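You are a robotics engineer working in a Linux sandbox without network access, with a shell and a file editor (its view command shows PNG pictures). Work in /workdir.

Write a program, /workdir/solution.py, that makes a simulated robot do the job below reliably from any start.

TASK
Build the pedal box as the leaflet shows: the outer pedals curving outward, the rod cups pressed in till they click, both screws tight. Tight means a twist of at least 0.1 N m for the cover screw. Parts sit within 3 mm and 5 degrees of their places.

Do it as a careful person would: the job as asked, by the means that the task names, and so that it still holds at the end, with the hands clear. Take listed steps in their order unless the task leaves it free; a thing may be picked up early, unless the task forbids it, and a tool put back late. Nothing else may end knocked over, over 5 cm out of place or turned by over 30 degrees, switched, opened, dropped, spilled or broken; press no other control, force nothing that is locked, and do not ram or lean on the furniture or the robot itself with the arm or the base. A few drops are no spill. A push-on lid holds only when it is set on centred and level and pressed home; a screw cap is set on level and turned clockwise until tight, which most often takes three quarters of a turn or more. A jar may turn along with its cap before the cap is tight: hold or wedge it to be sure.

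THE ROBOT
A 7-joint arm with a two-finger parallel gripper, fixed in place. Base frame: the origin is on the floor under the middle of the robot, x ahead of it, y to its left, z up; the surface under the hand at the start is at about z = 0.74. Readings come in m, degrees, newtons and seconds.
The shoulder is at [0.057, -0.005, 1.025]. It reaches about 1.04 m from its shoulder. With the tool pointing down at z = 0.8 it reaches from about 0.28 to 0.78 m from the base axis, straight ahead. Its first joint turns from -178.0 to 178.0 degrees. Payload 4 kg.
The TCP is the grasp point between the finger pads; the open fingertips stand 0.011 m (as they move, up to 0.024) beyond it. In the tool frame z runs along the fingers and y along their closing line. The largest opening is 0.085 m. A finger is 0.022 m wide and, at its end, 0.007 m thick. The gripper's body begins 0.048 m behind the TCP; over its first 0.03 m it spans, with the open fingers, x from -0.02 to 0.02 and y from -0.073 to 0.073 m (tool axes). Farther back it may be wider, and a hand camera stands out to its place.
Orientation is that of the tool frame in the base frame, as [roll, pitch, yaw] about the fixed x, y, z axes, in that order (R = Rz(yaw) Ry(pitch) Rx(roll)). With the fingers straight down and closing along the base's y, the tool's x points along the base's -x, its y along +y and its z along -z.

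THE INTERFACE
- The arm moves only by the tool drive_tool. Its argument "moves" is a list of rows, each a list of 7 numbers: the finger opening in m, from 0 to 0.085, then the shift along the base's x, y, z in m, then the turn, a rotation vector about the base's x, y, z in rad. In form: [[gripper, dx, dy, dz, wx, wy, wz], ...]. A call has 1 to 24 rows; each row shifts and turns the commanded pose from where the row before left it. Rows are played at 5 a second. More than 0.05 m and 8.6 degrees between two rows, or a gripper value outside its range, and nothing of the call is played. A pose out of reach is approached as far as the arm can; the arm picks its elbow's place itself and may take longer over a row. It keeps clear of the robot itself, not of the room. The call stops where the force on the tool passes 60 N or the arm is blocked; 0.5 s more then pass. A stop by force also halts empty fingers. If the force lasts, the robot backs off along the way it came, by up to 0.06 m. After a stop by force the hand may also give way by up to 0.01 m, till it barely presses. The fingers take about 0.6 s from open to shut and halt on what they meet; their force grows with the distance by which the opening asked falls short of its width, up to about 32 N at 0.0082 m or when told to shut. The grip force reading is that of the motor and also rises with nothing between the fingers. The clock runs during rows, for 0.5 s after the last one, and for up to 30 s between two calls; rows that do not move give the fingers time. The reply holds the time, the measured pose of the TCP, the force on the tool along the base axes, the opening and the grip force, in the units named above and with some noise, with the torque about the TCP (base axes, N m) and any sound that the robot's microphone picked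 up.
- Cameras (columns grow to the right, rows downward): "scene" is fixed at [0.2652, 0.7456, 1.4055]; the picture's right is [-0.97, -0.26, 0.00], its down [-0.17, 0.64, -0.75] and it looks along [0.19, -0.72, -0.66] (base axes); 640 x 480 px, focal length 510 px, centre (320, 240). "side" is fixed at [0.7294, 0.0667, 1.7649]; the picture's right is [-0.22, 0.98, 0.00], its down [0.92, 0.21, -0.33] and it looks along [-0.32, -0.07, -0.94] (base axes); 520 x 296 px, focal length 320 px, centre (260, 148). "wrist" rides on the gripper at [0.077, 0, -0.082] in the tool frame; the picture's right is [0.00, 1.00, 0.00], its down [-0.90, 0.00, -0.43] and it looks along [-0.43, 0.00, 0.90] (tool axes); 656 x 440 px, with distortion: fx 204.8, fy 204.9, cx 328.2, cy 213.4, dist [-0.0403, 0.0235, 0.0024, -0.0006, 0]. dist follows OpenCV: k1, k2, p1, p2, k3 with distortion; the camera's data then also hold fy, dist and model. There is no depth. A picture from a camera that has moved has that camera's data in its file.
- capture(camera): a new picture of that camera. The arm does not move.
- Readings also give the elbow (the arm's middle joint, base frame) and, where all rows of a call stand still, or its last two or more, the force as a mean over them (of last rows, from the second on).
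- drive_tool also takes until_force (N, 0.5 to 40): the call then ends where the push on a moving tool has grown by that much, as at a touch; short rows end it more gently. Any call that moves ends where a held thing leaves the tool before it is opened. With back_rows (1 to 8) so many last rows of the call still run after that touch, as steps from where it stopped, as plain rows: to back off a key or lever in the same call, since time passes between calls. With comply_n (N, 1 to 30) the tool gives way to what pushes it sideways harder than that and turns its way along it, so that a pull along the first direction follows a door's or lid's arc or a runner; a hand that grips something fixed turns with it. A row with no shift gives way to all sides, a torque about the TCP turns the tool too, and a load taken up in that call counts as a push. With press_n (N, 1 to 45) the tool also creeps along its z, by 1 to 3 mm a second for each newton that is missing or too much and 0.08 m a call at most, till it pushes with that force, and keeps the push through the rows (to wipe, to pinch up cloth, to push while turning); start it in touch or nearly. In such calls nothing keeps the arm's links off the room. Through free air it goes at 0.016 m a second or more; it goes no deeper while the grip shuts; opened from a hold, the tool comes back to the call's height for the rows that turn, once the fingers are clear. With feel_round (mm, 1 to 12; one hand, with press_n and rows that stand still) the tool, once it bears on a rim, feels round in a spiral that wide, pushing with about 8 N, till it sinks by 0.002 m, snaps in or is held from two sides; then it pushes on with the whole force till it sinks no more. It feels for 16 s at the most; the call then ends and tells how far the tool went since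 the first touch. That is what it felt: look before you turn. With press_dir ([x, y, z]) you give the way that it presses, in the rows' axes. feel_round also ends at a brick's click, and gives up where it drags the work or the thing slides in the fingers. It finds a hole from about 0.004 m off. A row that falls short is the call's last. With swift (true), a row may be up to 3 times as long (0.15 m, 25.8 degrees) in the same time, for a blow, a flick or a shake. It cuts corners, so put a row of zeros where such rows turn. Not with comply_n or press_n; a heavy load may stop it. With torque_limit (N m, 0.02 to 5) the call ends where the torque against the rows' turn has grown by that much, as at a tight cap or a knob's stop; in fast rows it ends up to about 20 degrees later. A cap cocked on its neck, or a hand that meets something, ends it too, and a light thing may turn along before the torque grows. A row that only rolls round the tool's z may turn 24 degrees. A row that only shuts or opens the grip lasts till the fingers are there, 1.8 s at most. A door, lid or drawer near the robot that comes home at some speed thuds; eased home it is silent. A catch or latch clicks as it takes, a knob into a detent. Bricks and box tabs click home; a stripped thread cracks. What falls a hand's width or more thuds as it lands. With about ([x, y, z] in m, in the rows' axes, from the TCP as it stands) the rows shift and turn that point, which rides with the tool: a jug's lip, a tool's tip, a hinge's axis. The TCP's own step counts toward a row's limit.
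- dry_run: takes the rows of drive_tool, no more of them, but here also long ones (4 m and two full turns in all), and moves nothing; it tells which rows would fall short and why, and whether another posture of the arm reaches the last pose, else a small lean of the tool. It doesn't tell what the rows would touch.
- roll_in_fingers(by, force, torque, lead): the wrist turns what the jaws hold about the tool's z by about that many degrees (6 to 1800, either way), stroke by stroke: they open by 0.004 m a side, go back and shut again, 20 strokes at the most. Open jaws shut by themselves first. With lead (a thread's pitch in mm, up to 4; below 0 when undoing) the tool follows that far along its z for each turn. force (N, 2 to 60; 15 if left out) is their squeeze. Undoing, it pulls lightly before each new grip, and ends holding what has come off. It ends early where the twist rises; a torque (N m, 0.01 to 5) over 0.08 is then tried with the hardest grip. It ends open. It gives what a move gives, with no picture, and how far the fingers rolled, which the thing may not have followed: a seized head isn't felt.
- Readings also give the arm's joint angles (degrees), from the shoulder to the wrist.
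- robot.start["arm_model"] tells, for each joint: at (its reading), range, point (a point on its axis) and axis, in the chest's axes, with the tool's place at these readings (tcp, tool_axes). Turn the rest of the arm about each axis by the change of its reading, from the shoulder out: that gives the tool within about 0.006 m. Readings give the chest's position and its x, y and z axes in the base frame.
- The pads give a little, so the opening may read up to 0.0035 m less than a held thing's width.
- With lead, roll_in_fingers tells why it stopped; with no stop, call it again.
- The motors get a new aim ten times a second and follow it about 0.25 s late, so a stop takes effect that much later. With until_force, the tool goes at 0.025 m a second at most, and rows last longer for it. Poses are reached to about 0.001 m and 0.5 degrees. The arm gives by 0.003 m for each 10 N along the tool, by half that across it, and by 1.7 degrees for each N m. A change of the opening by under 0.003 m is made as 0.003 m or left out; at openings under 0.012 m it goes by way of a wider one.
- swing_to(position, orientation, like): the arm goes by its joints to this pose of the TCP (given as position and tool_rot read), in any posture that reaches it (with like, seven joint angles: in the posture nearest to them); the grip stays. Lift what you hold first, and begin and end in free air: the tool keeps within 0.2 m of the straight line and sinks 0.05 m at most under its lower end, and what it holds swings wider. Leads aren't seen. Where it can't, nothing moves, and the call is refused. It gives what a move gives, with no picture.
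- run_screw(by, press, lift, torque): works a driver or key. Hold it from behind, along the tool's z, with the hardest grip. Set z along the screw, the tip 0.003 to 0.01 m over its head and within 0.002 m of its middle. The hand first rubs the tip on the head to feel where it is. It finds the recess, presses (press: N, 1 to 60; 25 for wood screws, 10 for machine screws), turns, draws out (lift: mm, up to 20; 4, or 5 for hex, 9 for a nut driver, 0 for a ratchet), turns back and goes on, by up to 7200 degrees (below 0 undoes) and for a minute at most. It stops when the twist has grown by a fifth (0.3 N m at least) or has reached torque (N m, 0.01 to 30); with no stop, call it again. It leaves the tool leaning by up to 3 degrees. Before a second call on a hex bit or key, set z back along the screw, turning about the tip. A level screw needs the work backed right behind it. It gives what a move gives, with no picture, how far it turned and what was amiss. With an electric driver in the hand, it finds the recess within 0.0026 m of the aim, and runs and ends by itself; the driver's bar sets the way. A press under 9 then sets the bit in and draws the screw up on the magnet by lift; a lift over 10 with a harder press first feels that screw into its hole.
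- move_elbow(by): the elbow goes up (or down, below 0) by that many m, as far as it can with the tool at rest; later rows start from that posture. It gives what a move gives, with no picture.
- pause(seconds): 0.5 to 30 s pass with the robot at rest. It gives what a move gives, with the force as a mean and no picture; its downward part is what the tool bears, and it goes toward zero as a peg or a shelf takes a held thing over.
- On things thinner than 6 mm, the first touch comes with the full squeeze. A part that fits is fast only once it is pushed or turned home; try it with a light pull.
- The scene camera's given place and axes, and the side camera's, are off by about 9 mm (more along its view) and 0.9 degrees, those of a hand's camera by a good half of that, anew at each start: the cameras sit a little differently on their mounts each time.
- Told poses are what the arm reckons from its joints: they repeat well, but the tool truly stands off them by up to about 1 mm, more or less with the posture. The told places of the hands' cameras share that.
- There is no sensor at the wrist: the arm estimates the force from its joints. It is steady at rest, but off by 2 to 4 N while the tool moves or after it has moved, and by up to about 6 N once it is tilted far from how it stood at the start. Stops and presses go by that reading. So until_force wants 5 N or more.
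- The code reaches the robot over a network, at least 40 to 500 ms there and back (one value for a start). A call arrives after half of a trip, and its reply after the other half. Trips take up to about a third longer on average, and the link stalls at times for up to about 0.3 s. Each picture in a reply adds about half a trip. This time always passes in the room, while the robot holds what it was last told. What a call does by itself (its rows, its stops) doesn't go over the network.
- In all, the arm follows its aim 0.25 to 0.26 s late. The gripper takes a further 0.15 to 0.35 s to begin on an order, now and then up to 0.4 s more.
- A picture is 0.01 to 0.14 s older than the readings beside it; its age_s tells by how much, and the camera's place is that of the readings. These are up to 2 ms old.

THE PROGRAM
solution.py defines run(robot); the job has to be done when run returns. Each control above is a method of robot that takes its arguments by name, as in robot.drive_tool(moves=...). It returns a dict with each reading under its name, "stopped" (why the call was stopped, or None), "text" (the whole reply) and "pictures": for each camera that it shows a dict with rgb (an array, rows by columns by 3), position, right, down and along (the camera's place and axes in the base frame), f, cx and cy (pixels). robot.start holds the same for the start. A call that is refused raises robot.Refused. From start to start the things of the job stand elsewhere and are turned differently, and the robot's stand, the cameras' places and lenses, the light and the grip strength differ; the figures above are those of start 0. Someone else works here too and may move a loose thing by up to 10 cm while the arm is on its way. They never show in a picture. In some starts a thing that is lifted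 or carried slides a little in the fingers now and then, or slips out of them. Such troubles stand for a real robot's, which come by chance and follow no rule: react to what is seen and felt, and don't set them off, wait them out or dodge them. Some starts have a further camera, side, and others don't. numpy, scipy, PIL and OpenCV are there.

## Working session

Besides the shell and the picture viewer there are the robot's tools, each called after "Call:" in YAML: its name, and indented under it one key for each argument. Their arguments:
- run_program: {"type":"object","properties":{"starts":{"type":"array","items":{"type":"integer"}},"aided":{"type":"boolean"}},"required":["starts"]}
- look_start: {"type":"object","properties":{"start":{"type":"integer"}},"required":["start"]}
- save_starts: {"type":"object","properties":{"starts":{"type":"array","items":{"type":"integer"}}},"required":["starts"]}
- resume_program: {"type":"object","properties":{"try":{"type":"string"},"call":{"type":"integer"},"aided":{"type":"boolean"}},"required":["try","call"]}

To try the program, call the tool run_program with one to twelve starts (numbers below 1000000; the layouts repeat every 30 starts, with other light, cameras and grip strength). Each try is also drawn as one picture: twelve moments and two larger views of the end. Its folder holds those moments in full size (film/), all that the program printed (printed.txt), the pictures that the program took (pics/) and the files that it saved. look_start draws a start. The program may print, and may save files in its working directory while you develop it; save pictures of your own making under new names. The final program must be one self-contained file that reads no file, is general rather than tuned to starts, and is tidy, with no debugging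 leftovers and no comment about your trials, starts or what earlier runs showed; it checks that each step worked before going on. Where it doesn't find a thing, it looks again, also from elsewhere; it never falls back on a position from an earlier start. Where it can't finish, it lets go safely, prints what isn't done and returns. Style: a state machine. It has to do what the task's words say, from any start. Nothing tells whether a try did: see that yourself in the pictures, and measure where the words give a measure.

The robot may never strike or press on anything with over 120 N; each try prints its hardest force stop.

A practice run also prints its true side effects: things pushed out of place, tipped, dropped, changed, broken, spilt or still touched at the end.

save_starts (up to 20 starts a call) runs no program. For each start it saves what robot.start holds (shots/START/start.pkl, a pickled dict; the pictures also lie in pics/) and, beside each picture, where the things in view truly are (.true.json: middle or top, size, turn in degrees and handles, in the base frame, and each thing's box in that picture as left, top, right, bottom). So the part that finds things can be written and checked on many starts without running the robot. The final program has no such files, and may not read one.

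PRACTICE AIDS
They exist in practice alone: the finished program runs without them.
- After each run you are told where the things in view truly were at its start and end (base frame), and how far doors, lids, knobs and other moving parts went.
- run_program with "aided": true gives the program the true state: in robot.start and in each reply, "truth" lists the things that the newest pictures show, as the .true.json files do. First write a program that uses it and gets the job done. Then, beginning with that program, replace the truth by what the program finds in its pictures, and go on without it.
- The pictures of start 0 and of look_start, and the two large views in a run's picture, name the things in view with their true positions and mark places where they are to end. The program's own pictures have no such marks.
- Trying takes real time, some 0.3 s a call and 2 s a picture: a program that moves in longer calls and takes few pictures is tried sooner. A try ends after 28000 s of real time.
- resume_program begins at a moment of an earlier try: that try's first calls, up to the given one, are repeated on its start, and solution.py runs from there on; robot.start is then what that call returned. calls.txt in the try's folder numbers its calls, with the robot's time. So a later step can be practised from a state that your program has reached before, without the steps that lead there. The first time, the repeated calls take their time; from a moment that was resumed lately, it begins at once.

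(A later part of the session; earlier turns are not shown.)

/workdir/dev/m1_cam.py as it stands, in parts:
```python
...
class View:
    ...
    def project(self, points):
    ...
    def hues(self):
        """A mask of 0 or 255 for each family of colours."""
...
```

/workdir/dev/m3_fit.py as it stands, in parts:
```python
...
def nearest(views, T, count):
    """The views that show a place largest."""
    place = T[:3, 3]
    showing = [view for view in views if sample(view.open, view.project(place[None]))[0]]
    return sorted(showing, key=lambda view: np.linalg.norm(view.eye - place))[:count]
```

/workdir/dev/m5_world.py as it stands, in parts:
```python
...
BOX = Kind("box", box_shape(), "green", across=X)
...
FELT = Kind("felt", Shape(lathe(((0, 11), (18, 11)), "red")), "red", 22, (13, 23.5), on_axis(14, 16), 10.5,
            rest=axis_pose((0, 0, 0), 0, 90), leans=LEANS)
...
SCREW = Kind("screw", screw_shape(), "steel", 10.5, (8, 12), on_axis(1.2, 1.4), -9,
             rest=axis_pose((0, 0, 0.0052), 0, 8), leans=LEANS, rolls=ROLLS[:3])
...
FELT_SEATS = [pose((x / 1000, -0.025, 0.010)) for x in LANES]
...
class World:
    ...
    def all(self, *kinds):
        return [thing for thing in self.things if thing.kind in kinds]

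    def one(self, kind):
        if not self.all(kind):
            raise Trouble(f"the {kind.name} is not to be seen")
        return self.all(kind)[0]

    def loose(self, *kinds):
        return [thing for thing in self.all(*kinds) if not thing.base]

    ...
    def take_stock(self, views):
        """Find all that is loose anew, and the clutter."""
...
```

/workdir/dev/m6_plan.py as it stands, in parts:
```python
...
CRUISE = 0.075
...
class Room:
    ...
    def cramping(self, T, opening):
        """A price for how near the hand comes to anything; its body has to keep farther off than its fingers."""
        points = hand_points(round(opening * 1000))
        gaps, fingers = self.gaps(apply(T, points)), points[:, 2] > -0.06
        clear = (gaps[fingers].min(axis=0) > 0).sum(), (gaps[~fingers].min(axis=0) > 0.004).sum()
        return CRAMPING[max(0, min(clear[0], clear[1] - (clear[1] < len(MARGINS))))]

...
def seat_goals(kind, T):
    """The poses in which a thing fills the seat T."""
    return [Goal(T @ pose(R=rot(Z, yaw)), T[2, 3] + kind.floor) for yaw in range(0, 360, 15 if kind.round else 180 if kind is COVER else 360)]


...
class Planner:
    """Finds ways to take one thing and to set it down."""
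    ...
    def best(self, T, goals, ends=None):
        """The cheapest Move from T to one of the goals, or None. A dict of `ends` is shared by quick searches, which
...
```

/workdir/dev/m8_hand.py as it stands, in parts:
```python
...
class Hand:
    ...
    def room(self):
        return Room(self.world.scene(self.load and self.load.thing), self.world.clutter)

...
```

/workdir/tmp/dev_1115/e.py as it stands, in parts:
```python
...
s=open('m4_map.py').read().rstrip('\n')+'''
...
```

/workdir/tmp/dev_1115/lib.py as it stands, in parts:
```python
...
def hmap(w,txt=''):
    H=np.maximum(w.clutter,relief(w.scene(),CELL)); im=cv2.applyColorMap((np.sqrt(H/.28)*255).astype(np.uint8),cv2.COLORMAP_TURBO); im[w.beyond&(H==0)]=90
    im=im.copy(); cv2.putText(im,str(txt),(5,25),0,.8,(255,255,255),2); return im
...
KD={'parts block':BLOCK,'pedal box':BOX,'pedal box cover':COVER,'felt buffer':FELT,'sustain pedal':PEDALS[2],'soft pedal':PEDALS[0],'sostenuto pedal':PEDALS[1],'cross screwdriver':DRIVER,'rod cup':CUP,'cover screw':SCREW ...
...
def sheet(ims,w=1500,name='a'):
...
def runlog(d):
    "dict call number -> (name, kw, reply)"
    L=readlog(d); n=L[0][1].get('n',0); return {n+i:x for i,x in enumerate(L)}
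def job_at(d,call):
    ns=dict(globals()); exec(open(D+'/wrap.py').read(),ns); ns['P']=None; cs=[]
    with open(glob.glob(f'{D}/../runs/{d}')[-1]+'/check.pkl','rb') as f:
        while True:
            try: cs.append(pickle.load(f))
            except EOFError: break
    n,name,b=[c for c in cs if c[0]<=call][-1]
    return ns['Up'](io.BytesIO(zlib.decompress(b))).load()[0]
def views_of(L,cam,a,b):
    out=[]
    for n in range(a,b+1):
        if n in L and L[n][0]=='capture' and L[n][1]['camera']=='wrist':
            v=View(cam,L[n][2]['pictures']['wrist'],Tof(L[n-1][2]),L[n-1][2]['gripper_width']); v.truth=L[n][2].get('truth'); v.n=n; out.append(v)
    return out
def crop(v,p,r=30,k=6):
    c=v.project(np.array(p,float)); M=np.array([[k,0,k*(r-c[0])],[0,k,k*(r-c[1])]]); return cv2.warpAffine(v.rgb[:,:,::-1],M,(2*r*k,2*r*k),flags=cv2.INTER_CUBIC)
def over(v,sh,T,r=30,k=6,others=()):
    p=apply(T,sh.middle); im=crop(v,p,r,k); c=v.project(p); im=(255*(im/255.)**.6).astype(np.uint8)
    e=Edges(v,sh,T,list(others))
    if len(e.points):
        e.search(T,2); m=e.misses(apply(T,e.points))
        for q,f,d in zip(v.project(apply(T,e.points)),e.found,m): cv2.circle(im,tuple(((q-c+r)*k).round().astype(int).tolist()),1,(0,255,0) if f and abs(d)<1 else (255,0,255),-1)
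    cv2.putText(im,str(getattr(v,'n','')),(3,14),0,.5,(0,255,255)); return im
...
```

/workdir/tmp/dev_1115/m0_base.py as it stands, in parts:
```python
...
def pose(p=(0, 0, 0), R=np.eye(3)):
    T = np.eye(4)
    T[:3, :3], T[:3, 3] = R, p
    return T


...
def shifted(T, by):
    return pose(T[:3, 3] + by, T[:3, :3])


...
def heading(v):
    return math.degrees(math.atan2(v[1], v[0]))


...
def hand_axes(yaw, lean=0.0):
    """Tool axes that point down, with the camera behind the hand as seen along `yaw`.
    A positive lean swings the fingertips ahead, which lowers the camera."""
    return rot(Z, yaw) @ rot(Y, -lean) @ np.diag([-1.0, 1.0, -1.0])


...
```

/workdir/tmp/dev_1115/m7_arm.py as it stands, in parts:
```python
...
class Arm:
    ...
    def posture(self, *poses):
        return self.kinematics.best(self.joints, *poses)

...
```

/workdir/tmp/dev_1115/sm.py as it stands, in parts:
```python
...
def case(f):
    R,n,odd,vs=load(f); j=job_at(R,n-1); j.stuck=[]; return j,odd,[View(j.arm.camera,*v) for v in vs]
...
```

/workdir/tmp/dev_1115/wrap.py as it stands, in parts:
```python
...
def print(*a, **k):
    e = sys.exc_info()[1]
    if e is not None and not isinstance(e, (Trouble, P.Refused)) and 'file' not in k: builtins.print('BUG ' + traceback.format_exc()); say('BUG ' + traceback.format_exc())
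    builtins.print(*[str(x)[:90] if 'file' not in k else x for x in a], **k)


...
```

Call:
run_program:
  starts: [160,161,162,163,164,165,166,167,168,169]
  aided: true

```text
start 160: the program ran to its end; ended at 2002 s after 1148 calls; force stops 0; side effects: none; picture: runs/040_start160/film.png
truly, at the start (base frame, m): pedal box middle [0.471, 0.107, 0.772], turned 172.0 degrees; felt buffer middle [0.649, 0.043, 0.749], turned 154.0 degrees; soft pedal middle [0.476, 0.507, 0.748], turned -102.0 degrees; felt buffer middle [0.548, -0.208, 0.749], turned -11.0 degrees; sostenuto pedal middle [0.455, 0.328, 0.747], turned -89.0 degrees; felt buffer middle [0.669, -0.052, 0.749], turned 179.0 degrees; sustain pedal middle [0.469, 0.411, 0.748], turned -90.0 degrees; pedal box cover middle [0.494, -0.072, 0.768], turned 3.0 degrees; rod cup middle [0.724, -0.026, 0.749], turned -175.0 degrees; rod cup middle [0.384, 0.371, 0.749], turned -70.0 degrees; rod cup middle [0.398, 0.238, 0.749], turned 46.0 degrees; cover screw middle [0.638, 0.327, 0.744], turned 162.0 degrees; cover screw middle [0.459, 0.231, 0.744], turned -171.0 degrees; red plug middle [0.47, -0.273, 0.747], turned 0.0 degrees; yellow plug middle [0.509, -0.279, 0.747], turned 0.0 degrees; blue plug middle [0.431, -0.301, 0.747], turned 0.0 degrees
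truly, at the end (base frame, m): pedal box middle [0.471, 0.106, 0.772], turned 172.0 degrees; felt buffer middle [0.546, 0.141, 0.759], turned 85.0 degrees; soft pedal middle [0.553, 0.146, 0.775], turned 172.0 degrees; felt buffer middle [0.408, 0.16, 0.759], turned 100.0 degrees; sostenuto pedal middle [0.478, 0.157, 0.775], turned 172.0 degrees; felt buffer middle [0.477, 0.15, 0.759], turned 87.0 degrees; sustain pedal middle [0.403, 0.167, 0.775], turned 172.0 degrees; pedal box cover middle [0.474, 0.126, 0.824], turned -8.0 degrees; rod cup middle [0.394, 0.061, 0.786], turned 74.0 degrees; rod cup middle [0.464, 0.051, 0.786], turned -167.0 degrees; rod cup middle [0.532, 0.041, 0.786], turned -107.0 degrees; cross screwdriver middle [0.684, 0.403, 0.755], turned 88.0 degrees; parts block middle [0.658, 0.18, 0.751], turned -90.0 degrees; leaflet middle [0.868, 0.187, 0.873], turned -85.0 degrees; hammer head middle [0.608, 0.639, 0.778], turned -180.0 degrees; hammer head middle [0.564, 0.639, 0.778], turned 180.0 degrees
fit_pedal: the fingers did not close on the sustain pedal
fit_cup: the rod cup has slipped out of the fingers
The pedal box is built.

start 161: the program ran to its end; ended at 1692 s after 932 calls; force stops 0; side effects: none; picture: runs/040_start161/film.png
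truly, at the start (base frame, m): pedal box middle [0.502, 0.166, 0.772], turned -100.0 degrees; felt buffer middle [0.673, -0.064, 0.749], turned 124.0 degrees; soft pedal middle [0.444, 0.511, 0.748], turned -79.0 degrees; felt buffer middle [0.75, -0.113, 0.749], turned -60.0 degrees; sostenuto pedal middle [0.483, 0.354, 0.747], turned -87.0 degrees; felt buffer middle [0.638, -0.009, 0.749], turned -128.0 degrees; sustain pedal middle [0.458, 0.411, 0.748], turned -87.0 degrees; pedal box cover middle [0.453, -0.104, 0.768], turned 156.0 degrees; rod cup middle [0.564, 0.423, 0.761], turned 81.0 degrees; rod cup middle [0.432, 0.35, 0.763], turned 3.0 degrees; rod cup middle [0.443, 0.385, 0.749], turned -45.0 degrees; cover screw middle [0.674, -0.13, 0.744], turned 160.0 degrees; cover screw middle [0.656, 0.055, 0.744], turned 18.0 degrees; parts block middle [0.658, 0.18, 0.751], turned -90.0 degrees; red plug middle [0.47, -0.273, 0.747], turned 0.0 degrees; yellow plug middle [0.509, -0.279, 0.747], turned 0.0 degrees
truly, at the end (base frame, m): pedal box middle [0.502, 0.166, 0.772], turned -100.0 degrees; felt buffer middle [0.459, 0.175, 0.759], turned -141.0 degrees; soft pedal middle [0.466, 0.25, 0.775], turned -101.0 degrees; felt buffer middle [0.446, 0.106, 0.759], turned -26.0 degrees; sostenuto pedal middle [0.452, 0.175, 0.775], turned -101.0 degrees; felt buffer middle [0.471, 0.243, 0.759], turned 11.0 degrees; sustain pedal middle [0.439, 0.102, 0.775], turned -101.0 degrees; pedal box cover middle [0.483, 0.17, 0.824], turned -100.0 degrees; rod cup middle [0.57, 0.225, 0.786], turned -80.0 degrees; rod cup middle [0.557, 0.155, 0.786], turned -28.0 degrees; rod cup middle [0.545, 0.087, 0.786], turned -64.0 degrees; cross screwdriver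 middle [0.721, 0.394, 0.756], turned 83.0 degrees; leaflet middle [0.875, 0.253, 0.873], turned -91.0 degrees; parts block middle [0.658, 0.18, 0.751], turned -90.0 degrees; hammer head middle [0.608, 0.639, 0.778], turned -180.0 degrees; hammer head middle [0.564, 0.639, 0.778], turned 180.0 degrees
The pedal box is built.

start 162: the program ran to its end; ended at 2452 s after 1409 calls; force stops 0; side effects: none; picture: runs/040_start162/film.png
truly, at the start (base frame, m): pedal box middle [0.475, 0.187, 0.772], turned 176.0 degrees; felt buffer middle [0.648, -0.104, 0.749], turned 76.0 degrees; soft pedal middle [0.463, 0.509, 0.748], turned -75.0 degrees; felt buffer middle [0.498, -0.177, 0.749], turned 158.0 degrees; sostenuto pedal middle [0.468, 0.337, 0.747], turned -97.0 degrees; felt buffer middle [0.68, -0.016, 0.749], turned -70.0 degrees; sustain pedal middle [0.469, 0.411, 0.748], turned -90.0 degrees; pedal box cover middle [0.464, -0.054, 0.768], turned -2.0 degrees; rod cup middle [0.695, 0.142, 0.749], turned -50.0 degrees; rod cup middle [0.493, 0.492, 0.753], turned -78.0 degrees; rod cup middle [0.651, 0.007, 0.749], turned -43.0 degrees; cover screw middle [0.44, 0.049, 0.744], turned -147.0 degrees; cover screw middle [0.695, 0.284, 0.744], turned -15.0 degrees; parts block middle [0.646, 0.142, 0.751], turned -90.0 degrees
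truly, at the end (base frame, m): pedal box middle [0.475, 0.187, 0.772], turned 176.0 degrees; felt buffer middle [0.478, 0.232, 0.759], turned 100.0 degrees; soft pedal middle [0.553, 0.232, 0.775], turned 176.0 degrees; felt buffer middle [0.408, 0.238, 0.759], turned -80.0 degrees; sostenuto pedal middle [0.478, 0.238, 0.775], turned 176.0 degrees; felt buffer middle [0.548, 0.226, 0.759], turned -148.0 degrees; sustain pedal middle [0.402, 0.244, 0.775], turned 176.0 degrees; pedal box cover middle [0.476, 0.207, 0.824], turned 176.0 degrees; rod cup middle [0.54, 0.126, 0.786], turned 93.0 degrees; rod cup middle [0.47, 0.132, 0.786], turned -59.0 degrees; rod cup middle [0.4, 0.137, 0.786], turned -57.0 degrees; cross screwdriver middle [0.704, 0.415, 0.755], turned 92.0 degrees; parts block middle [0.646, 0.142, 0.751], turned -90.0 degrees; leaflet middle [0.87, 0.161, 0.873], turned -90.0 degrees; hammer head middle [0.608, 0.639, 0.778], turned -180.0 degrees; hammer head middle [0.564, 0.639, 0.778], turned 180.0 degrees
fit_felt: the felt has slipped out of the fingers
fit_felt: the felt is not where it was seen
fit_cup: the arm was stopped on its way (the held thing left the tool; the commanded pose 
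fit_cover: the cover has slipped out of the fingers
fit_cover: the cover has slipped out of the fingers
The pedal box is built.

start 163: the program ran to its end; ended at 1518 s after 919 calls; force stops 0; side effects: none; picture: runs/040_start163/film.png
truly, at the start (base frame, m): pedal box middle [0.391, 0.05, 0.772], turned 94.0 degrees; felt buffer middle [0.658, 0.217, 0.749], turned -11.0 degrees; soft pedal middle [0.441, 0.376, 0.748], turned -90.0 degrees; felt buffer middle [0.742, -0.198, 0.749], turned -161.0 degrees; sostenuto pedal middle [0.445, 0.233, 0.747], turned -92.0 degrees; felt buffer middle [0.658, -0.119, 0.749], turned -60.0 degrees; sustain pedal middle [0.419, 0.311, 0.748], turned -90.0 degrees; pedal box cover middle [0.403, -0.171, 0.768], turned 0.0 degrees; rod cup middle [0.553, 0.009, 0.749], turned 147.0 degrees; rod cup middle [0.46, 0.431, 0.749], turned -178.0 degrees; rod cup middle [0.614, 0.133, 0.749], turned 137.0 degrees; cover screw middle [0.698, -0.202, 0.744], turned 2.0 degrees; cover screw middle [0.353, -0.271, 0.744], turned -119.0 degrees; hammer head middle [0.426, 0.539, 0.778], turned -180.0 degrees; hammer head middle [0.382, 0.539, 0.778], turned -180.0 degrees; hammer head middle [0.47, 0.539, 0.778], turned -180.0 degrees
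truly, at the end (base frame, m): pedal box middle [0.391, 0.05, 0.772], turned 94.0 degrees; felt buffer middle [0.658, 0.217, 0.749], turned -11.0 degrees; soft pedal middle [0.441, 0.376, 0.748], turned -90.0 degrees; felt buffer middle [0.632, -0.208, 0.749], turned -175.0 degrees; sostenuto pedal middle [0.445, 0.233, 0.747], turned -92.0 degrees; felt buffer middle [0.64, -0.127, 0.749], turned 119.0 degrees; sustain pedal middle [0.419, 0.311, 0.748], turned -90.0 degrees; pedal box cover middle [0.403, -0.171, 0.768], turned 0.0 degrees; rod cup middle [0.553, 0.009, 0.749], turned 147.0 degrees; rod cup middle [0.46, 0.431, 0.749], turned -178.0 degrees; rod cup middle [0.614, 0.133, 0.749], turned 137.0 degrees; cover screw middle [0.698, -0.202, 0.744], turned 2.0 degrees; cover screw middle [0.353, -0.271, 0.744], turned -119.0 degrees; parts block middle [0.652, 0.062, 0.751], turned -89.0 degrees; leaflet middle [0.806, 0.113, 0.873], turned -95.0 degrees; yellow plug middle [0.459, -0.379, 0.747], turned 0.0 degrees
Not done: 3 felts to fit, 3 pedals to fit, 3 rod cups to press in, 1 cover to put on, 2 sc

start 164: the program ran to its end; ended at 1627 s after 933 calls; force stops 0; side effects: none; picture: runs/040_start164/film.png
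truly, at the start (base frame, m): pedal box middle [0.529, 0.081, 0.772], turned 23.0 degrees; felt buffer middle [0.766, -0.033, 0.749], turned 11.0 degrees; soft pedal middle [0.522, 0.472, 0.748], turned -95.0 degrees; felt buffer middle [0.763, -0.101, 0.749], turned -53.0 degrees; sostenuto pedal middle [0.531, 0.294, 0.747], turned -87.0 degrees; felt buffer middle [0.714, -0.134, 0.749], turned 2.0 degrees; sustain pedal middle [0.543, 0.383, 0.748], turned -87.0 degrees; pedal box cover middle [0.532, -0.105, 0.768], turned 0.0 degrees; rod cup middle [0.607, 0.463, 0.763], turned -32.0 degrees; rod cup middle [0.621, 0.236, 0.749], turned 145.0 degrees; rod cup middle [0.441, 0.237, 0.749], turned -105.0 degrees; cover screw middle [0.581, 0.235, 0.744], turned -102.0 degrees; cover screw middle [0.779, 0.098, 0.744], turned -71.0 degrees; hammer head middle [0.482, 0.589, 0.778], turned -180.0 degrees; hammer head middle [0.526, 0.589, 0.778], turned -180.0 degrees
truly, at the end (base frame, m): pedal box middle [0.529, 0.08, 0.772], turned 23.0 degrees; felt buffer middle [0.611, 0.066, 0.759], turned 95.0 degrees; soft pedal middle [0.479, 0.005, 0.775], turned 23.0 degrees; felt buffer middle [0.546, 0.039, 0.759], turned 30.0 degrees; sostenuto pedal middle [0.549, 0.033, 0.775], turned 23.0 degrees; felt buffer middle [0.482, 0.012, 0.759], turned 85.0 degrees; sustain pedal middle [0.62, 0.063, 0.775], turned 23.0 degrees; pedal box cover middle [0.537, 0.062, 0.824], turned 23.0 degrees; rod cup middle [0.507, 0.132, 0.786], turned -90.0 degrees; rod cup middle [0.572, 0.159, 0.786], turned 92.0 degrees; rod cup middle [0.443, 0.105, 0.786], turned 119.0 degrees; cover screw middle [0.644, 0.107, 0.803], turned 25.0 degrees; cover screw middle [0.43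, 0.017, 0.803], turned 10.0 degrees; cross screwdriver middle [0.763, 0.362, 0.755], turned 81.0 degrees; parts block middle [0.708, 0.13, 0.751], turned -90.0 degrees; leaflet middle [0.912, 0.168, 0.873], turned -90.0 degrees
The pedal box is built.

start 165: the program ran to its end; ended at 1849 s after 872 calls; force stops 0; side effects: none; picture: runs/040_start165/film.png
truly, at the start (base frame, m): pedal box middle [0.485, 0.18, 0.772], turned -90.0 degrees; felt buffer middle [0.338, 0.183, 0.749], turned 46.0 degrees; soft pedal middle [0.44, 0.499, 0.748], turned -81.0 degrees; felt buffer middle [0.69, 0.235, 0.749], turned 87.0 degrees; sostenuto pedal middle [0.441, 0.352, 0.747], turned -90.0 degrees; felt buffer middle [0.666, -0.128, 0.749], turned -35.0 degrees; sustain pedal middle [0.419, 0.411, 0.748], turned -90.0 degrees; pedal box cover middle [0.447, -0.037, 0.768], turned -4.0 degrees; rod cup middle [0.498, 0.533, 0.749], turned -148.0 degrees; rod cup middle [0.656, 0.335, 0.749], turned 105.0 degrees; rod cup middle [0.346, 0.233, 0.749], turned -104.0 degrees; cover screw middle [0.688, 0.276, 0.744], turned -156.0 degrees; cover screw middle [0.429, -0.175, 0.744], turned -156.0 degrees; parts block middle [0.608, 0.18, 0.751], turned -90.0 degrees; red plug middle [0.42, -0.273, 0.747], turned 0.0 degrees; yellow plug middle [0.459, -0.279, 0.747], turned 0.0 degrees
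truly, at the end (base frame, m): pedal box middle [0.485, 0.18, 0.772], turned -90.0 degrees; felt buffer middle [0.44, 0.18, 0.759], turned 61.0 degrees; soft pedal middle [0.434, 0.255, 0.775], turned -90.0 degrees; felt buffer middle [0.44, 0.249, 0.759], turned -123.0 degrees; sostenuto pedal middle [0.434, 0.18, 0.775], turned -90.0 degrees; felt buffer middle [0.44, 0.11, 0.759], turned 84.0 degrees; sustain pedal middle [0.434, 0.105, 0.775], turned -90.0 degrees; pedal box cover middle [0.465, 0.18, 0.824], turned 90.0 degrees; rod cup middle [0.541, 0.18, 0.786], turned -37.0 degrees; rod cup middle [0.541, 0.249, 0.786], turned -54.0 degrees; rod cup middle [0.541, 0.11, 0.786], turned -72.0 degrees; cover screw middle [0.465, 0.296, 0.803], turned 27.0 degrees; cross screwdriver middle [0.604, 0.415, 0.755], turned 91.0 degrees; parts block middle [0.608, 0.18, 0.751], turned -90.0 degrees; leaflet middle [0.827, 0.171, 0.873], turned -92.0 degrees; hammer head middle [0.558, 0.638, 0.778], turned -180.0 degrees
The pedal box is built.

start 166: the program ran to its end; ended at 2562 s after 1543 calls; force stops 0; side effects: none; picture: runs/040_start166/film.png
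truly, at the start (base frame, m): pedal box middle [0.485, 0.13, 0.772], turned -90.0 degrees; felt buffer middle [0.619, -0.168, 0.749], turned 3.0 degrees; soft pedal middle [0.437, 0.452, 0.748], turned -97.0 degrees; felt buffer middle [0.637, -0.035, 0.749], turned -138.0 degrees; sostenuto pedal middle [0.439, 0.303, 0.747], turned -87.0 degrees; felt buffer middle [0.612, -0.081, 0.749], turned -82.0 degrees; sustain pedal middle [0.407, 0.391, 0.748], turned -97.0 degrees; pedal box cover middle [0.424, -0.08, 0.768], turned -179.0 degrees; rod cup middle [0.418, 0.353, 0.749], turned 106.0 degrees; rod cup middle [0.543, 0.384, 0.749], turned 66.0 degrees; rod cup middle [0.604, -0.123, 0.749], turned -10.0 degrees; cover screw middle [0.672, 0.243, 0.744], turned 81.0 degrees; cover screw middle [0.366, 0.064, 0.744], turned -66.0 degrees; parts block middle [0.608, 0.13, 0.751], turned -90.0 degrees; cross screwdriver middle [0.623, 0.373, 0.755], turned 77.0 degrees; leaflet middle [0.808, 0.134, 0.873], turned -92.0 degrees
truly, at the end (base frame, m): pedal box middle [0.485, 0.13, 0.772], turned -90.0 degrees; felt buffer middle [0.44, 0.13, 0.759], turned 107.0 degrees; soft pedal middle [0.434, 0.206, 0.775], turned -90.0 degrees; felt buffer middle [0.44, 0.2, 0.759], turned -25.0 degrees; sostenuto pedal middle [0.434, 0.131, 0.775], turned -91.0 degrees; felt buffer middle [0.44, 0.061, 0.759], turned 88.0 degrees; sustain pedal middle [0.434, 0.056, 0.775], turned -90.0 degrees; pedal box cover middle [0.465, 0.13, 0.824], turned -90.0 degrees; rod cup middle [0.541, 0.13, 0.786], turned 162.0 degrees; rod cup middle [0.541, 0.061, 0.786], turned 145.0 degrees; rod cup middle [0.541, 0.2, 0.786], turned -54.0 degrees; cover screw middle [0.465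, 0.246, 0.803], turned 116.0 degrees; cover screw middle [0.494, 0.062, 0.816], turned 132.0 degrees; parts block middle [0.608, 0.13, 0.751], turned -90.0 degrees; leaflet middle [0.808, 0.134, 0.873], turned -92.0 degrees; cross screwdriver middle [0.623, 0.373, 0.755], turned 77.0 degrees
fit_felt: the arm was stopped on its way (the held thing left the tool; the commanded pose
fit_felt: the felt has slipped out of the fingers
fit_felt: the arm was stopped on its way (the held thing left the tool; the commanded pose
fit_pedal: the arm was stopped on its way (the held thing left the tool; the commanded pos
nudge: no way to grip the next part was found
nudge: no way to grip the next part was found
nudge: no way to grip the next part was found
nudge: no way to grip the next part was found
nudge: no way to grip the next part was found
Not done: 1 screws to set in, 1 screws to tighten

start 167: the program ran to its end; ended at 1846 s after 1030 calls; force stops 0; side effects: none; picture: runs/040_start167/film.png
truly, at the start (base frame, m): pedal box middle [0.514, 0.255, 0.772], turned 180.0 degrees; felt buffer middle [0.768, 0.181, 0.749], turned 59.0 degrees; soft pedal middle [0.539, 0.563, 0.748], turned -83.0 degrees; felt buffer middle [0.774, -0.025, 0.749], turned -49.0 degrees; sostenuto pedal middle [0.491, 0.377, 0.747], turned -91.0 degrees; felt buffer middle [0.648, 0.133, 0.749], turned -134.0 degrees; sustain pedal middle [0.519, 0.461, 0.748], turned -90.0 degrees; pedal box cover middle [0.579, -0.003, 0.768], turned -176.0 degrees; rod cup middle [0.581, 0.446, 0.751], turned -77.0 degrees; rod cup middle [0.475, 0.34, 0.753], turned -161.0 degrees; rod cup middle [0.582, 0.135, 0.749], turned 90.0 degrees; cover screw middle [0.542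, 0.134, 0.744], turned -14.0 degrees; cover screw middle [0.635, 0.399, 0.744], turned 152.0 degrees; hammer head middle [0.482, 0.688, 0.778], turned -180.0 degrees
truly, at the end (base frame, m): pedal box middle [0.514, 0.255, 0.772], turned 180.0 degrees; felt buffer middle [0.445, 0.3, 0.759], turned -15.0 degrees; soft pedal middle [0.59, 0.305, 0.775], turned -180.0 degrees; felt buffer middle [0.515, 0.3, 0.759], turned -97.0 degrees; sostenuto pedal middle [0.514, 0.306, 0.775], turned -180.0 degrees; felt buffer middle [0.584, 0.299, 0.759], turned 165.0 degrees; sustain pedal middle [0.438, 0.307, 0.775], turned -180.0 degrees; pedal box cover middle [0.514, 0.275, 0.824], turned 180.0 degrees; rod cup middle [0.585, 0.198, 0.786], turned 81.0 degrees; rod cup middle [0.444, 0.2, 0.786], turned 155.0 degrees; rod cup middle [0.515, 0.199, 0.786], turned -109.0 degrees; cover screw middle [0.398, 0.276, 0.803], turned -53.0 degrees; cross screwdriver middle [0.702, 0.484, 0.755], turned 93.0 degrees; parts block middle [0.708, 0.23, 0.751], turned -90.0 degrees; hammer head middle [0.658, 0.688, 0.778], turned -180.0 degrees; leaflet middle [0.919, 0.23, 0.873], turned -92.0 degrees
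fit_pedal: the arm was stopped on its way (the held thing left the tool; the commanded pos
The pedal box is built.

start 168: the program ran to its end; ended at 2011 s after 1021 calls; force stops 0; side effects: none; picture: runs/040_start168/film.png
truly, at the start (base frame, m): pedal box middle [0.529, 0.076, 0.772], turned -86.0 degrees; felt buffer middle [0.412, -0.057, 0.749], turned 93.0 degrees; soft pedal middle [0.47, 0.378, 0.748], turned -91.0 degrees; felt buffer middle [0.829, -0.145, 0.749], turned -50.0 degrees; sostenuto pedal middle [0.491, 0.252, 0.747], turned -90.0 degrees; felt buffer middle [0.681, -0.155, 0.749], turned -147.0 degrees; sustain pedal middle [0.469, 0.311, 0.748], turned -90.0 degrees; pedal box cover middle [0.471, -0.18, 0.768], turned -11.0 degrees; rod cup middle [0.653, -0.106, 0.749], turned 127.0 degrees; rod cup middle [0.4, 0.22, 0.749], turned -10.0 degrees; rod cup middle [0.696, 0.133, 0.749], turned -146.0 degrees; cover screw middle [0.708, 0.022, 0.744], turned -40.0 degrees; cover screw middle [0.686, -0.05, 0.744], turned 101.0 degrees; parts block middle [0.658, 0.08, 0.751], turned -90.0 degrees; black plug middle [0.392, -0.361, 0.747], turned 0.0 degrees; red plug middle [0.47, -0.373, 0.747], turned 0.0 degrees
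truly, at the end (base frame, m): pedal box middle [0.529, 0.076, 0.772], turned -87.0 degrees; soft pedal middle [0.473, 0.148, 0.775], turned -87.0 degrees; sostenuto pedal middle [0.478, 0.073, 0.775], turned -87.0 degrees; sustain pedal middle [0.482, -0.002, 0.775], turned -86.0 degrees; pedal box cover middle [0.509, 0.075, 0.824], turned 93.0 degrees; rod cup middle [0.585, 0.078, 0.786], turned -45.0 degrees; rod cup middle [0.589, 0.011, 0.786], turned 73.0 degrees; rod cup middle [0.581, 0.149, 0.786], turned -82.0 degrees; cover screw middle [0.516, -0.041, 0.803], turned -163.0 degrees; cross screwdriver middle [0.687, 0.346, 0.755], turned 79.0 degrees; parts block middle [0.658, 0.08, 0.751], turned -90.0 degrees; leaflet middle [0.85, 0.128, 0.873], turned -86.0 degrees; hammer head middle [0.608, 0.538, 0.778], turned -180.0 degrees; hammer head middle [0.564, 0.538, 0.778], turned 180.0 degrees; hammer head middle [0.52, 0.538, 0.778], turned 180.0 degrees; peg board middle [0.52, 0.54, 0.761], turned -90.0 degrees
fit_felt: the fingers did not close on the felt
The pedal box is built.

start 169: the program ran to its end; ended at 2088 s after 1021 calls; force stops 0; side effects: none; picture: runs/040_start169/film.png
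truly, at the start (base frame, m): pedal box middle [0.535, 0.13, 0.772], turned -90.0 degrees; felt buffer middle [0.353, 0.057, 0.749], turned 152.0 degrees; soft pedal middle [0.473, 0.466, 0.748], turned -91.0 degrees; felt buffer middle [0.739, 0.115, 0.749], turned -29.0 degrees; sostenuto pedal middle [0.491, 0.302, 0.747], turned -90.0 degrees; felt buffer middle [0.687, -0.045, 0.749], turned 121.0 degrees; sustain pedal middle [0.469, 0.361, 0.748], turned -90.0 degrees; pedal box cover middle [0.444, -0.153, 0.768], turned 11.0 degrees; rod cup middle [0.426, 0.032, 0.749], turned -15.0 degrees; rod cup middle [0.584, -0.042, 0.749], turned 40.0 degrees; rod cup middle [0.693, 0.006, 0.749], turned -114.0 degrees; cover screw middle [0.389, 0.16, 0.744], turned -160.0 degrees; cover screw middle [0.733, 0.18, 0.744], turned 138.0 degrees; black plug middle [0.392, -0.311, 0.747], turned 0.0 degrees; red plug middle [0.47, -0.323, 0.747], turned 0.0 degrees; white plug middle [0.352, -0.341, 0.747], turned 0.0 degrees
truly, at the end (base frame, m): pedal box middle [0.535, 0.13, 0.772], turned -90.0 degrees; felt buffer middle [0.49, 0.06, 0.759], turned -28.0 degrees; soft pedal middle [0.484, 0.205, 0.775], turned -90.0 degrees; felt buffer middle [0.49, 0.13, 0.759], turned 62.0 degrees; sostenuto pedal middle [0.484, 0.131, 0.775], turned -90.0 degrees; felt buffer middle [0.491, 0.2, 0.759], turned -84.0 degrees; sustain pedal middle [0.484, 0.056, 0.775], turned -91.0 degrees; pedal box cover middle [0.515, 0.13, 0.824], turned 90.0 degrees; rod cup middle [0.591, 0.06, 0.786], turned -68.0 degrees; rod cup middle [0.591, 0.199, 0.786], turned -69.0 degrees; rod cup middle [0.591, 0.13, 0.786], turned -36.0 degrees; cover screw middle [0.515, 0.246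, 0.803], turned -121.0 degrees; cross screwdriver middle [0.711, 0.322, 0.755], turned 91.0 degrees; parts block middle [0.658, 0.13, 0.751], turned -90.0 degrees; leaflet middle [0.882, 0.073, 0.873], turned -90.0 degrees; hammer head middle [0.608, 0.589, 0.778], turned -180.0 degrees
fit_felt: the fingers did not close on the felt
The pedal box is built.
```

```bash
cd /workdir/dev; python fin.py '040_*' | cut -c1-200; head -24 ../runs/040_start163/trace.txt | cut -c1-140; echo; grep -n "TAKE screw" ../runs/040_start166/trace.txt | cut -c1-120; awk '/TAKE screw/{n++} n>=3' ../runs/040_start166/trace.txt | cut -c1-150 | head -48
```

```text
start160 [0,0,0]+0/0 [0,0,0]+0/0 [0,1,0]+0/0 sight 3 twists 13 [[35, 0], [0, 27]] probes 25 cpu ['139']
start161 [-1,1,0]-1/0 [0,1,0]-1/0 [-2,1,0]-1/0 sight 3 twists 9 [[], [0, 51]] probes 25 cpu ['115']
start162 [1,1,0]+0/0 [1,0,0]+0/0 [1,0,0]+0/0 sight 2 twists 8 [[0, 40], [41, 0]] probes 28 cpu ['185']
start163 [397,-21,-27]+176/0 [179,-15,-28]+174/0 [183,5,-27]+176/0 sight 0 twists 0 [] probes 30 cpu ['319']
start164 [0,2,0]+0/0 [0,0,0]+0/0 [2,0,0]+0/0 sight 2 twists 8 [[0, 38], [42, 0]] probes 23 cpu ['113']
start165 [0,1,0]+0/0 [0,1,0]+0/0 [-1,0,0]+0/0 sight 2 twists 10 [[33, 0], [0, 34]] probes 22 cpu ['118']
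start166 [-1,1,0]+0/0 [-1,1,0]-1/0 [-2,0,0]+0/0 sight 0 twists 1 [] probes 14 cpu ['436']
start167 [0,2,0]+0/0 [0,1,0]+0/0 [1,0,0]+0/0 sight 3 twists 10 [[41, 0], [0, 45]] probes 26 cpu ['136']
start168 [1,-1,0]+0/0 [0,0,0]+0/0 [0,0,0]+1/0 sight 2 twists 8 [[38, 0], [0, 35]] probes 24 cpu ['129']
start169 [1,1,0]+0/0 [-1,1,0]+0/0 [-2,0,0]-1/0 sight 3 twists 9 [[34, 0], [0, 28]] probes 25 cpu ['133']
[0 0s] == survey
[56 78s] stock missing [] cpu 56
[56 78s] TAKE felt at [0.659, -0.119, 0.749] (60,-10,0) c0/0
[68 123s]   confirm True moved[-0.2, 0.4, 0.0] up1.00 err[1, 0, 0] tilt0
[77 137s]   load 0.48 d[0.0, -0.1, 0.0] r[0.0, -0.1, -0.0] err[1, 0, 0] tilt1
[77 137s]   took (45,0,0) w17.6 c0
[77 137s]  down at [0.648, -0.128, 0.74]
[80 139s]   load 0.45 d[0.0, 0.0, 0.0] r[0.0, 0.0, 0.0] err[0, 0, 1] tilt1
[84 146s]   lower 0.2 (40,0,0) F[-0.3, 1.2, 1.6]
[86 150s] TAKE felt at [0.648, -0.128, 0.749] (45,0,0) c0/0
[95 165s]   confirm True moved[-1.1, -0.7, 0.0] up1.00 err[0, -1, 0] tilt0
[104 179s]   load 0.43 d[-0.7, 0.0, 0.0] r[0.0, -0.3, -0.0] err[1, 0, 0] tilt1
[104 179s]   took (15,10,0) w18.0 c0
[104 179s]  down at [0.648, -0.128, 0.74]
[107 183s]   load 0.44 d[0.0, 0.0, 0.0] r[0.0, 0.0, 0.0] err[1, 1, 0] tilt1
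[111 190s]   lower -0.0 (40,10,0) F[-1.6, 1.3, 4.7]
[113 193s] TAKE felt at [0.648, -0.128, 0.749] (15,10,0) c0/0
[126 216s]   confirm True moved[-0.2, -1.4, 0.0] up1.00 err[0, 0, 0] tilt0
[135 230s]   load 0.46 d[-1.3, 0.0, 0.1] r[0.0, -0.2, 0.0] err[2, 0, 0] tilt0
[135 230s]   took (0,10,0) w18.0 c0
[135 230s]  down at [0.648, -0.128, 0.74]
[138 233s]   load 0.44 d[0.0, 0.0, 0.0] r[0.0, 0.0, 0.0] err[1, 0, -1] tilt1
[142 240s]   lower 0.1 (20,10,0) F[1.1, 0.8, 1.7]
[144 244s] TAKE felt at [0.648, -0.128, 0.749] (0,10,0) c0/0

55:[425 652s] TAKE screw at [0.364, 0.064, 0.744] (177,10,0) c1/4
139:[935 1385s] TAKE screw at [0.671, 0.243, 0.744] (323,0,0) c1/4
146:[966 1436s] TAKE screw at [0.551, 0.381, 0.744] (160,-55,0) c2/2
[966 1436s] TAKE screw at [0.551, 0.381, 0.744] (160,-55,0) c2/2
[979 1453s]   confirm True moved[1.3, 0.1, -0.0] up0.14 err[-1, -1, 0] tilt82
[988 1466s]   load 0.66 d[0.0, 0.0, 0.0] r[0.0, 0.0, 0.0] err[-2, 0, -1] tilt83
[988 1466s]   took (160,-55,0) w10.7 c2
[997 1479s]   load 0.76 d[0.8, -0.1, 0.5] r[0.1, 0.5, -0.0] err[-1, 0, 0] tilt1
[997 1479s]   box 0.65 moved[-0.5, -0.0] err[-2, 0, 0] tilt0
[1000 1482s]   load 0.39 d[0.0, 0.0, 0.0] r[0.0, 0.0, 0.0] err[-1, 0, 0] tilt1
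[1004 1486s]   lower -0.4 (150,28,0) F[0.3, 3.3, 1.8]
[1012 1494s]   sits 0.64 d[0.5, 0.4, 0.5] err[-1, 0, 1] tilt0
[1019 1502s]   box 0.61 moved[-0.2, 0.1] err[-2, 0, 0] tilt0
[1023 1508s]   lower 1.5 (208,0,0) F[0.4, 2.5, 2.1]
[1027 1589s]   roll 707.0 z0.8358 F[0.2, 3.4, 0.8]
[1031 1657s]   roll 700.0 z0.8361 F[2.3, 2.7, 0.9]
[1036 1684s]    stop: the twist at the wrist rose to the torque asked for
[1036 1684s]   roll 73.0 z0.8363 F[-0.2, 3.0, 1.4]
[1044 1692s]   sits 0.47 d[0.0, -0.6, 1.1] err[-2, 0, 0] tilt0
[1046 1723s]   DRAG screw False err[-189, -477, -72] tilt82
[1046 1723s] TROUBLE no way to grip the next part was found
[1046 1723s] == recover
[1047 1724s] == survey
[1106 1802s] stock missing ['screw'] cpu 235
[1166 1896s] stock missing [] cpu 241
[1168 1927s]   DRAG screw False err[-188, -487, -72] tilt82
[1168 1927s] TROUBLE no way to grip the next part was found
[1168 1927s] == recover
[1169 1928s] == survey
[1230 2009s] stock missing ['screw'] cpu 288
[1289 2101s] stock missing [] cpu 294
[1291 2132s]   DRAG screw False err[-189, -476, -72] tilt82
[1291 2132s] TROUBLE no way to grip the next part was found
[1291 2132s] == recover
[1292 2133s] == survey
[1354 2218s] stock missing ['screw'] cpu 343
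[1415 2314s] stock missing [] cpu 348
[1417 2345s]   DRAG screw False err[-189, -477, -72] tilt82
[1417 2345s] TROUBLE no way to grip the next part was found
[1417 2345s] == recover
[1418 2346s] == survey
[1478 2429s] stock missing ['screw'] cpu 398
[1540 2530s] stock missing [] cpu 403
[1542 2561s]   DRAG screw False err[-189, -477, -72] tilt82
[1542 2561s] TROUBLE no way to grip the next part was found
[1542 2561s] == give_up
[1543 2562s] END cpu 436
```

```bash
cd /workdir/dev; sed -n 3,66p ../runs/040_start166/trace.txt | grep -E "TAKE|TROUBLE|stock|down at|took|heard" | cut -c1-130; cat > x1.py <<'EOF'
from lib import *
j=job_at('040_start163',56); j.stuck=[]; w=j.world; box=w.one(BOX); print(box.T[:3,3],heading(box.T[:3,0]))
for felt in w.loose(FELT)[:1]:
  for seat in FELT_SEATS:
    P=Planner(w,j.arm,felt); goals=seat_goals(FELT,box.T@seat); m=P.best(felt.T,goals); print((box.T@seat)[:3,3],m and (m.taking,m.cost))
    if not m:
        for lean in (0,-10,10,-20,20):
            o=[]
            for yaw in range(0,360,15):
                T=pose((box.T@seat)[:3,3]+.036*Z,hand_axes(yaw,lean)); ps=j.arm.posture(shifted(T,CRUISE*Z),T); c=P.room.cramping(T,.027)
                if c<math.inf: o.append((yaw,c,ps and round(ps[0],1)))
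            print(lean,o)
cv2.imwrite('../tmp/a.png',cv2.resize(hmap(w),None,fx=2,fy=2,interpolation=0))
EOF
python x1.py
```

```text
[56 73s] TAKE felt at [0.611, -0.08, 0.749] (210,10,0) c3/5
[77 137s]   took (210,10,0) w17.5 c3
[79 142s] TROUBLE the arm was stopped on its way (the held thing left the tool; the commanded pose is now the measured one)
[137 218s] stock missing [] cpu 77
[137 218s] TAKE felt at [0.636, -0.034, 0.749] (15,0,0) c1/14
[155 261s] TROUBLE the felt has slipped out of the fingers
[217 348s] stock missing [] cpu 94
[217 348s] TAKE felt at [0.637, -0.034, 0.749] (15,0,0) c1/14
[238 393s]   took (60,0,0) w18.0 c1
[261 420s] TAKE felt at [0.618, -0.167, 0.749] (60,0,0) c2/2
[280 451s]   took (75,0,0) w17.5 c1
[301 476s] TAKE felt at [0.355, 0.198, 0.749] (180,0,0) c1/5
[319 500s]   took (165,0,0) w18.0 c1
[321 504s] TROUBLE the arm was stopped on its way (the held thing left the tool; the commanded pose is now the measured one)
[381 584s] stock missing [] cpu 122
[381 584s] TAKE felt at [0.385, 0.103, 0.749] (150,0,0) c4/3
[401 622s]   took (165,0,0) w18.0 c4
[425 652s] TAKE screw at [0.364, 0.064, 0.744] (177,10,0) c1/4
[447 685s]   took (176,10,0) w10.5 c1
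[447 685s]  down at [0.32, -0.248, 0.745]
[448 687s] TROUBLE the arm was stopped on its way (the held thing left the tool; the commanded pose is now the measured one)
[507 767s] stock missing ['screw'] cpu 147
[573 873s] stock missing [] cpu 156
[573 873s] TAKE soft pedal at [0.438, 0.451, 0.747] (173,0,0) c2/2
[0.4109 0.0513 0.74  ] 93.59490817751175
[ 0.4403 -0.017   0.75  ] (np.float64(7.339750000000015), np.float64(12.739132930233296))
[0.4359 0.0529 0.75  ] (np.float64(1.7447500000000085), np.float64(4.324217467449966))
[0.4315 0.1227 0.75  ] (np.float64(2.1690337736850287), np.float64(4.53099887275563))
```

```bash
cd /workdir/dev; python sm.py make '040_*' | tr '\n' ' '; cat > x1.py <<'EOF'
from sm import *
import lib
R='040_start166'; L=runlog(R); ims=[]
for n in (507,573,1106,1166):
    j=job_at(R,n-1); V=views_of(L,j.arm.camera,n-66,n)[-17:]; w=j.world; lib.DEBUG=[]
    ts={tuple(np.round(t['centre'],3).tolist()) for v in V[1:] for t in v.truth if KD.get(t['name']) is SCREW}
    w.take_stock(V); print(n,ts,[(round(float(s),2),m.round(3).tolist()) for n_,s,m in lib.DEBUG if n_=='screw' and s>.15])
    p=max(ts,key=lambda t:t[2] if n>600 else -t[1])
    if n in (507,1106): ims+=[crop(v,p,35,4) for v in nearest(V,pose(p),5)]
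    if n==1166:
        th=[s for s in w.all(SCREW) if not s.base][0]; ims+=[over(v,th.shape,th.T,35,4) for v in nearest(V,th.T,5)]; print(th.T)
sheet(ims,1420)
EOF
python x1.py
```

```text
('040_start160', []) ('040_start161', []) ('040_start162', [697]) ('040_start163', []) ('040_start164', []) ('040_start165', []) ('040_start166', [507, 573, 1106, 1166]) ('040_start167', []) ('040_start168', []) ('040_start169', []) 507 {(0.357, -0.111, 0.76), (0.672, 0.243, 0.744)} [(0.59, [0.67, 0.243, 0.744]), (0.3, [0.415, 0.133, 0.759]), (0.24, [0.416, 0.06, 0.767]), (0.16, [0.415, 0.155, 0.799]), (0.16, [0.415, 0.155, 0.799])]
573 {(0.357, -0.111, 0.76), (0.672, 0.243, 0.744)} [(0.63, [0.671, 0.243, 0.744]), (0.41, [0.305, -0.415, 0.744])]
1106 {(0.465, 0.246, 0.803), (0.494, 0.062, 0.816)} [(0.16, [0.408, 0.227, 0.744]), (0.19, [0.423, -0.309, 0.752])]
1166 {(0.465, 0.246, 0.803), (0.494, 0.062, 0.816)} [(0.26, [0.408, 0.151, 0.744]), (0.36, [0.306, -0.424, 0.744]), (0.19, [0.303, -0.327, 0.744])]
[[-0.0175 -0.9921 -0.1244  0.3049]
 [ 0.1381 -0.1256  0.9824 -0.4169]
 [-0.9903  0.      0.1392  0.7452]
 [ 0.      0.      0.      1.    ]]
```

View /workdir/tmp/a.png

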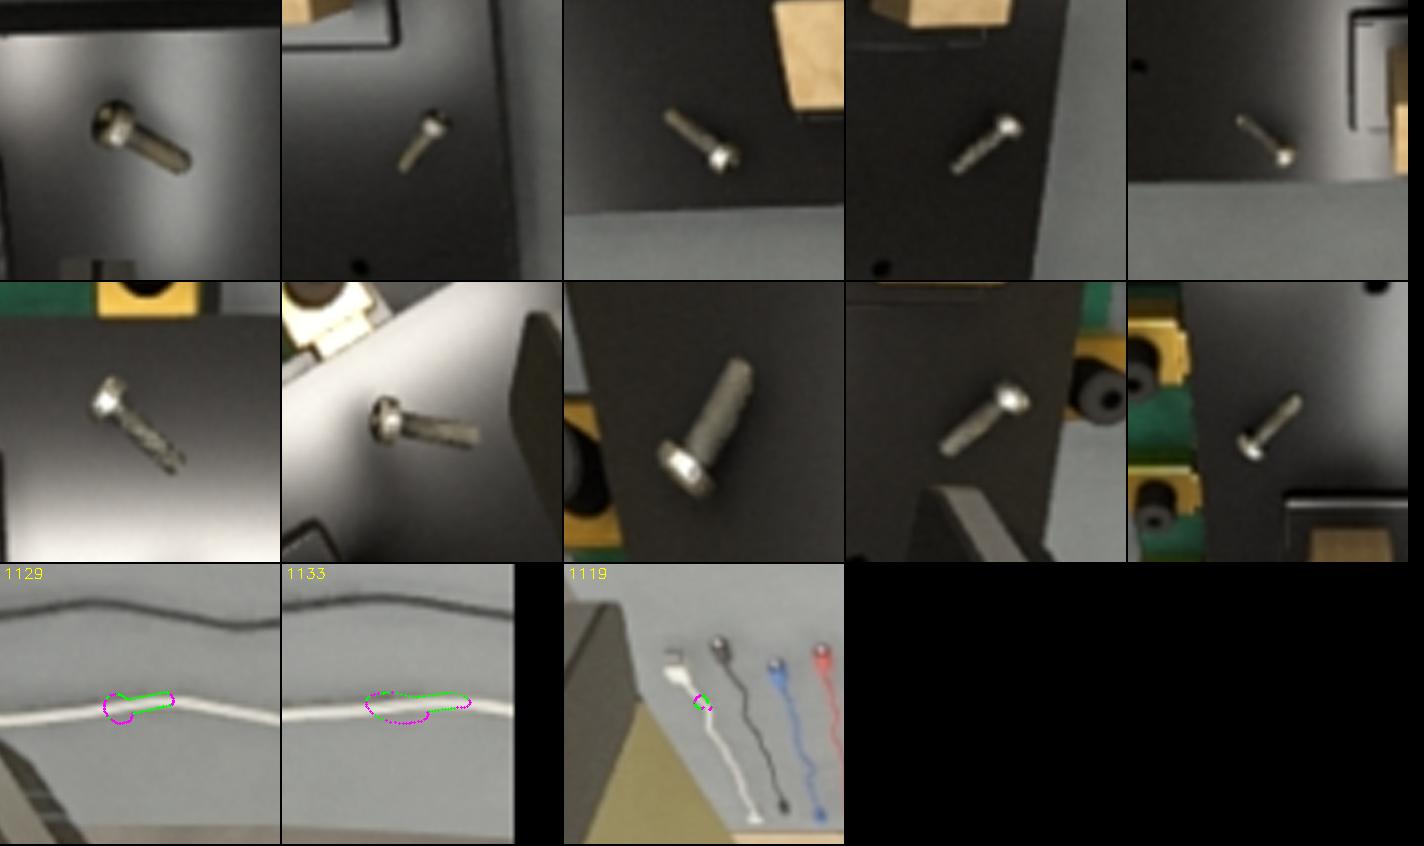

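```bash
cd /workdir/dev; cat > x1.py <<'EOF'
from sm import *
def cr(v,img,p,r=35,k=2):
    c=v.project(np.array(p,float)); M=np.array([[k,0,k*(r-c[0])],[0,k,k*(r-c[1])]]); return cv2.warpAffine(img,M,(2*r*k,2*r*k),flags=cv2.INTER_NEAREST)
def g3(m): return cv2.cvtColor((m*255).astype(np.uint8),cv2.COLOR_GRAY2BGR)
def masks(v):
    r,g,b=cv2.GaussianBlur(v.tones,(0,0),.6).transpose(2,0,1)+.01
    med=lambda x,k:cv2.medianBlur(np.minimum(x*100,255).astype(np.uint8),k)/100+.005
    mr,mb=med(r,31),med(b,31)
    return [v.hues['glint']>0, np.abs(r-mr)>.04+.14*mr, (r-mr>.04+.14*mr)|(r/b-mr/mb>.1)]
ims=[]
for f in ['040_166_507','040_166_1106','034_138_1065','038_155_1183','039_154_1691','038_157_1682']:
    j,odd,V=case(f'../tmp/sm_{f}.pkl'); p=np.array([t for t in odd if t['name']=='cover screw'][0]['centre'])
    for v in nearest(V,pose(p),4)[:3 if f[-1]!='6' else 5]:
        ims.append(np.vstack([cr(v,v.rgb[:,:,::-1],p)]+[cr(v,g3(m),p) for m in masks(v)]))
sheet(ims,1420)
EOF
python x1.py
```

```text
(no output)
```

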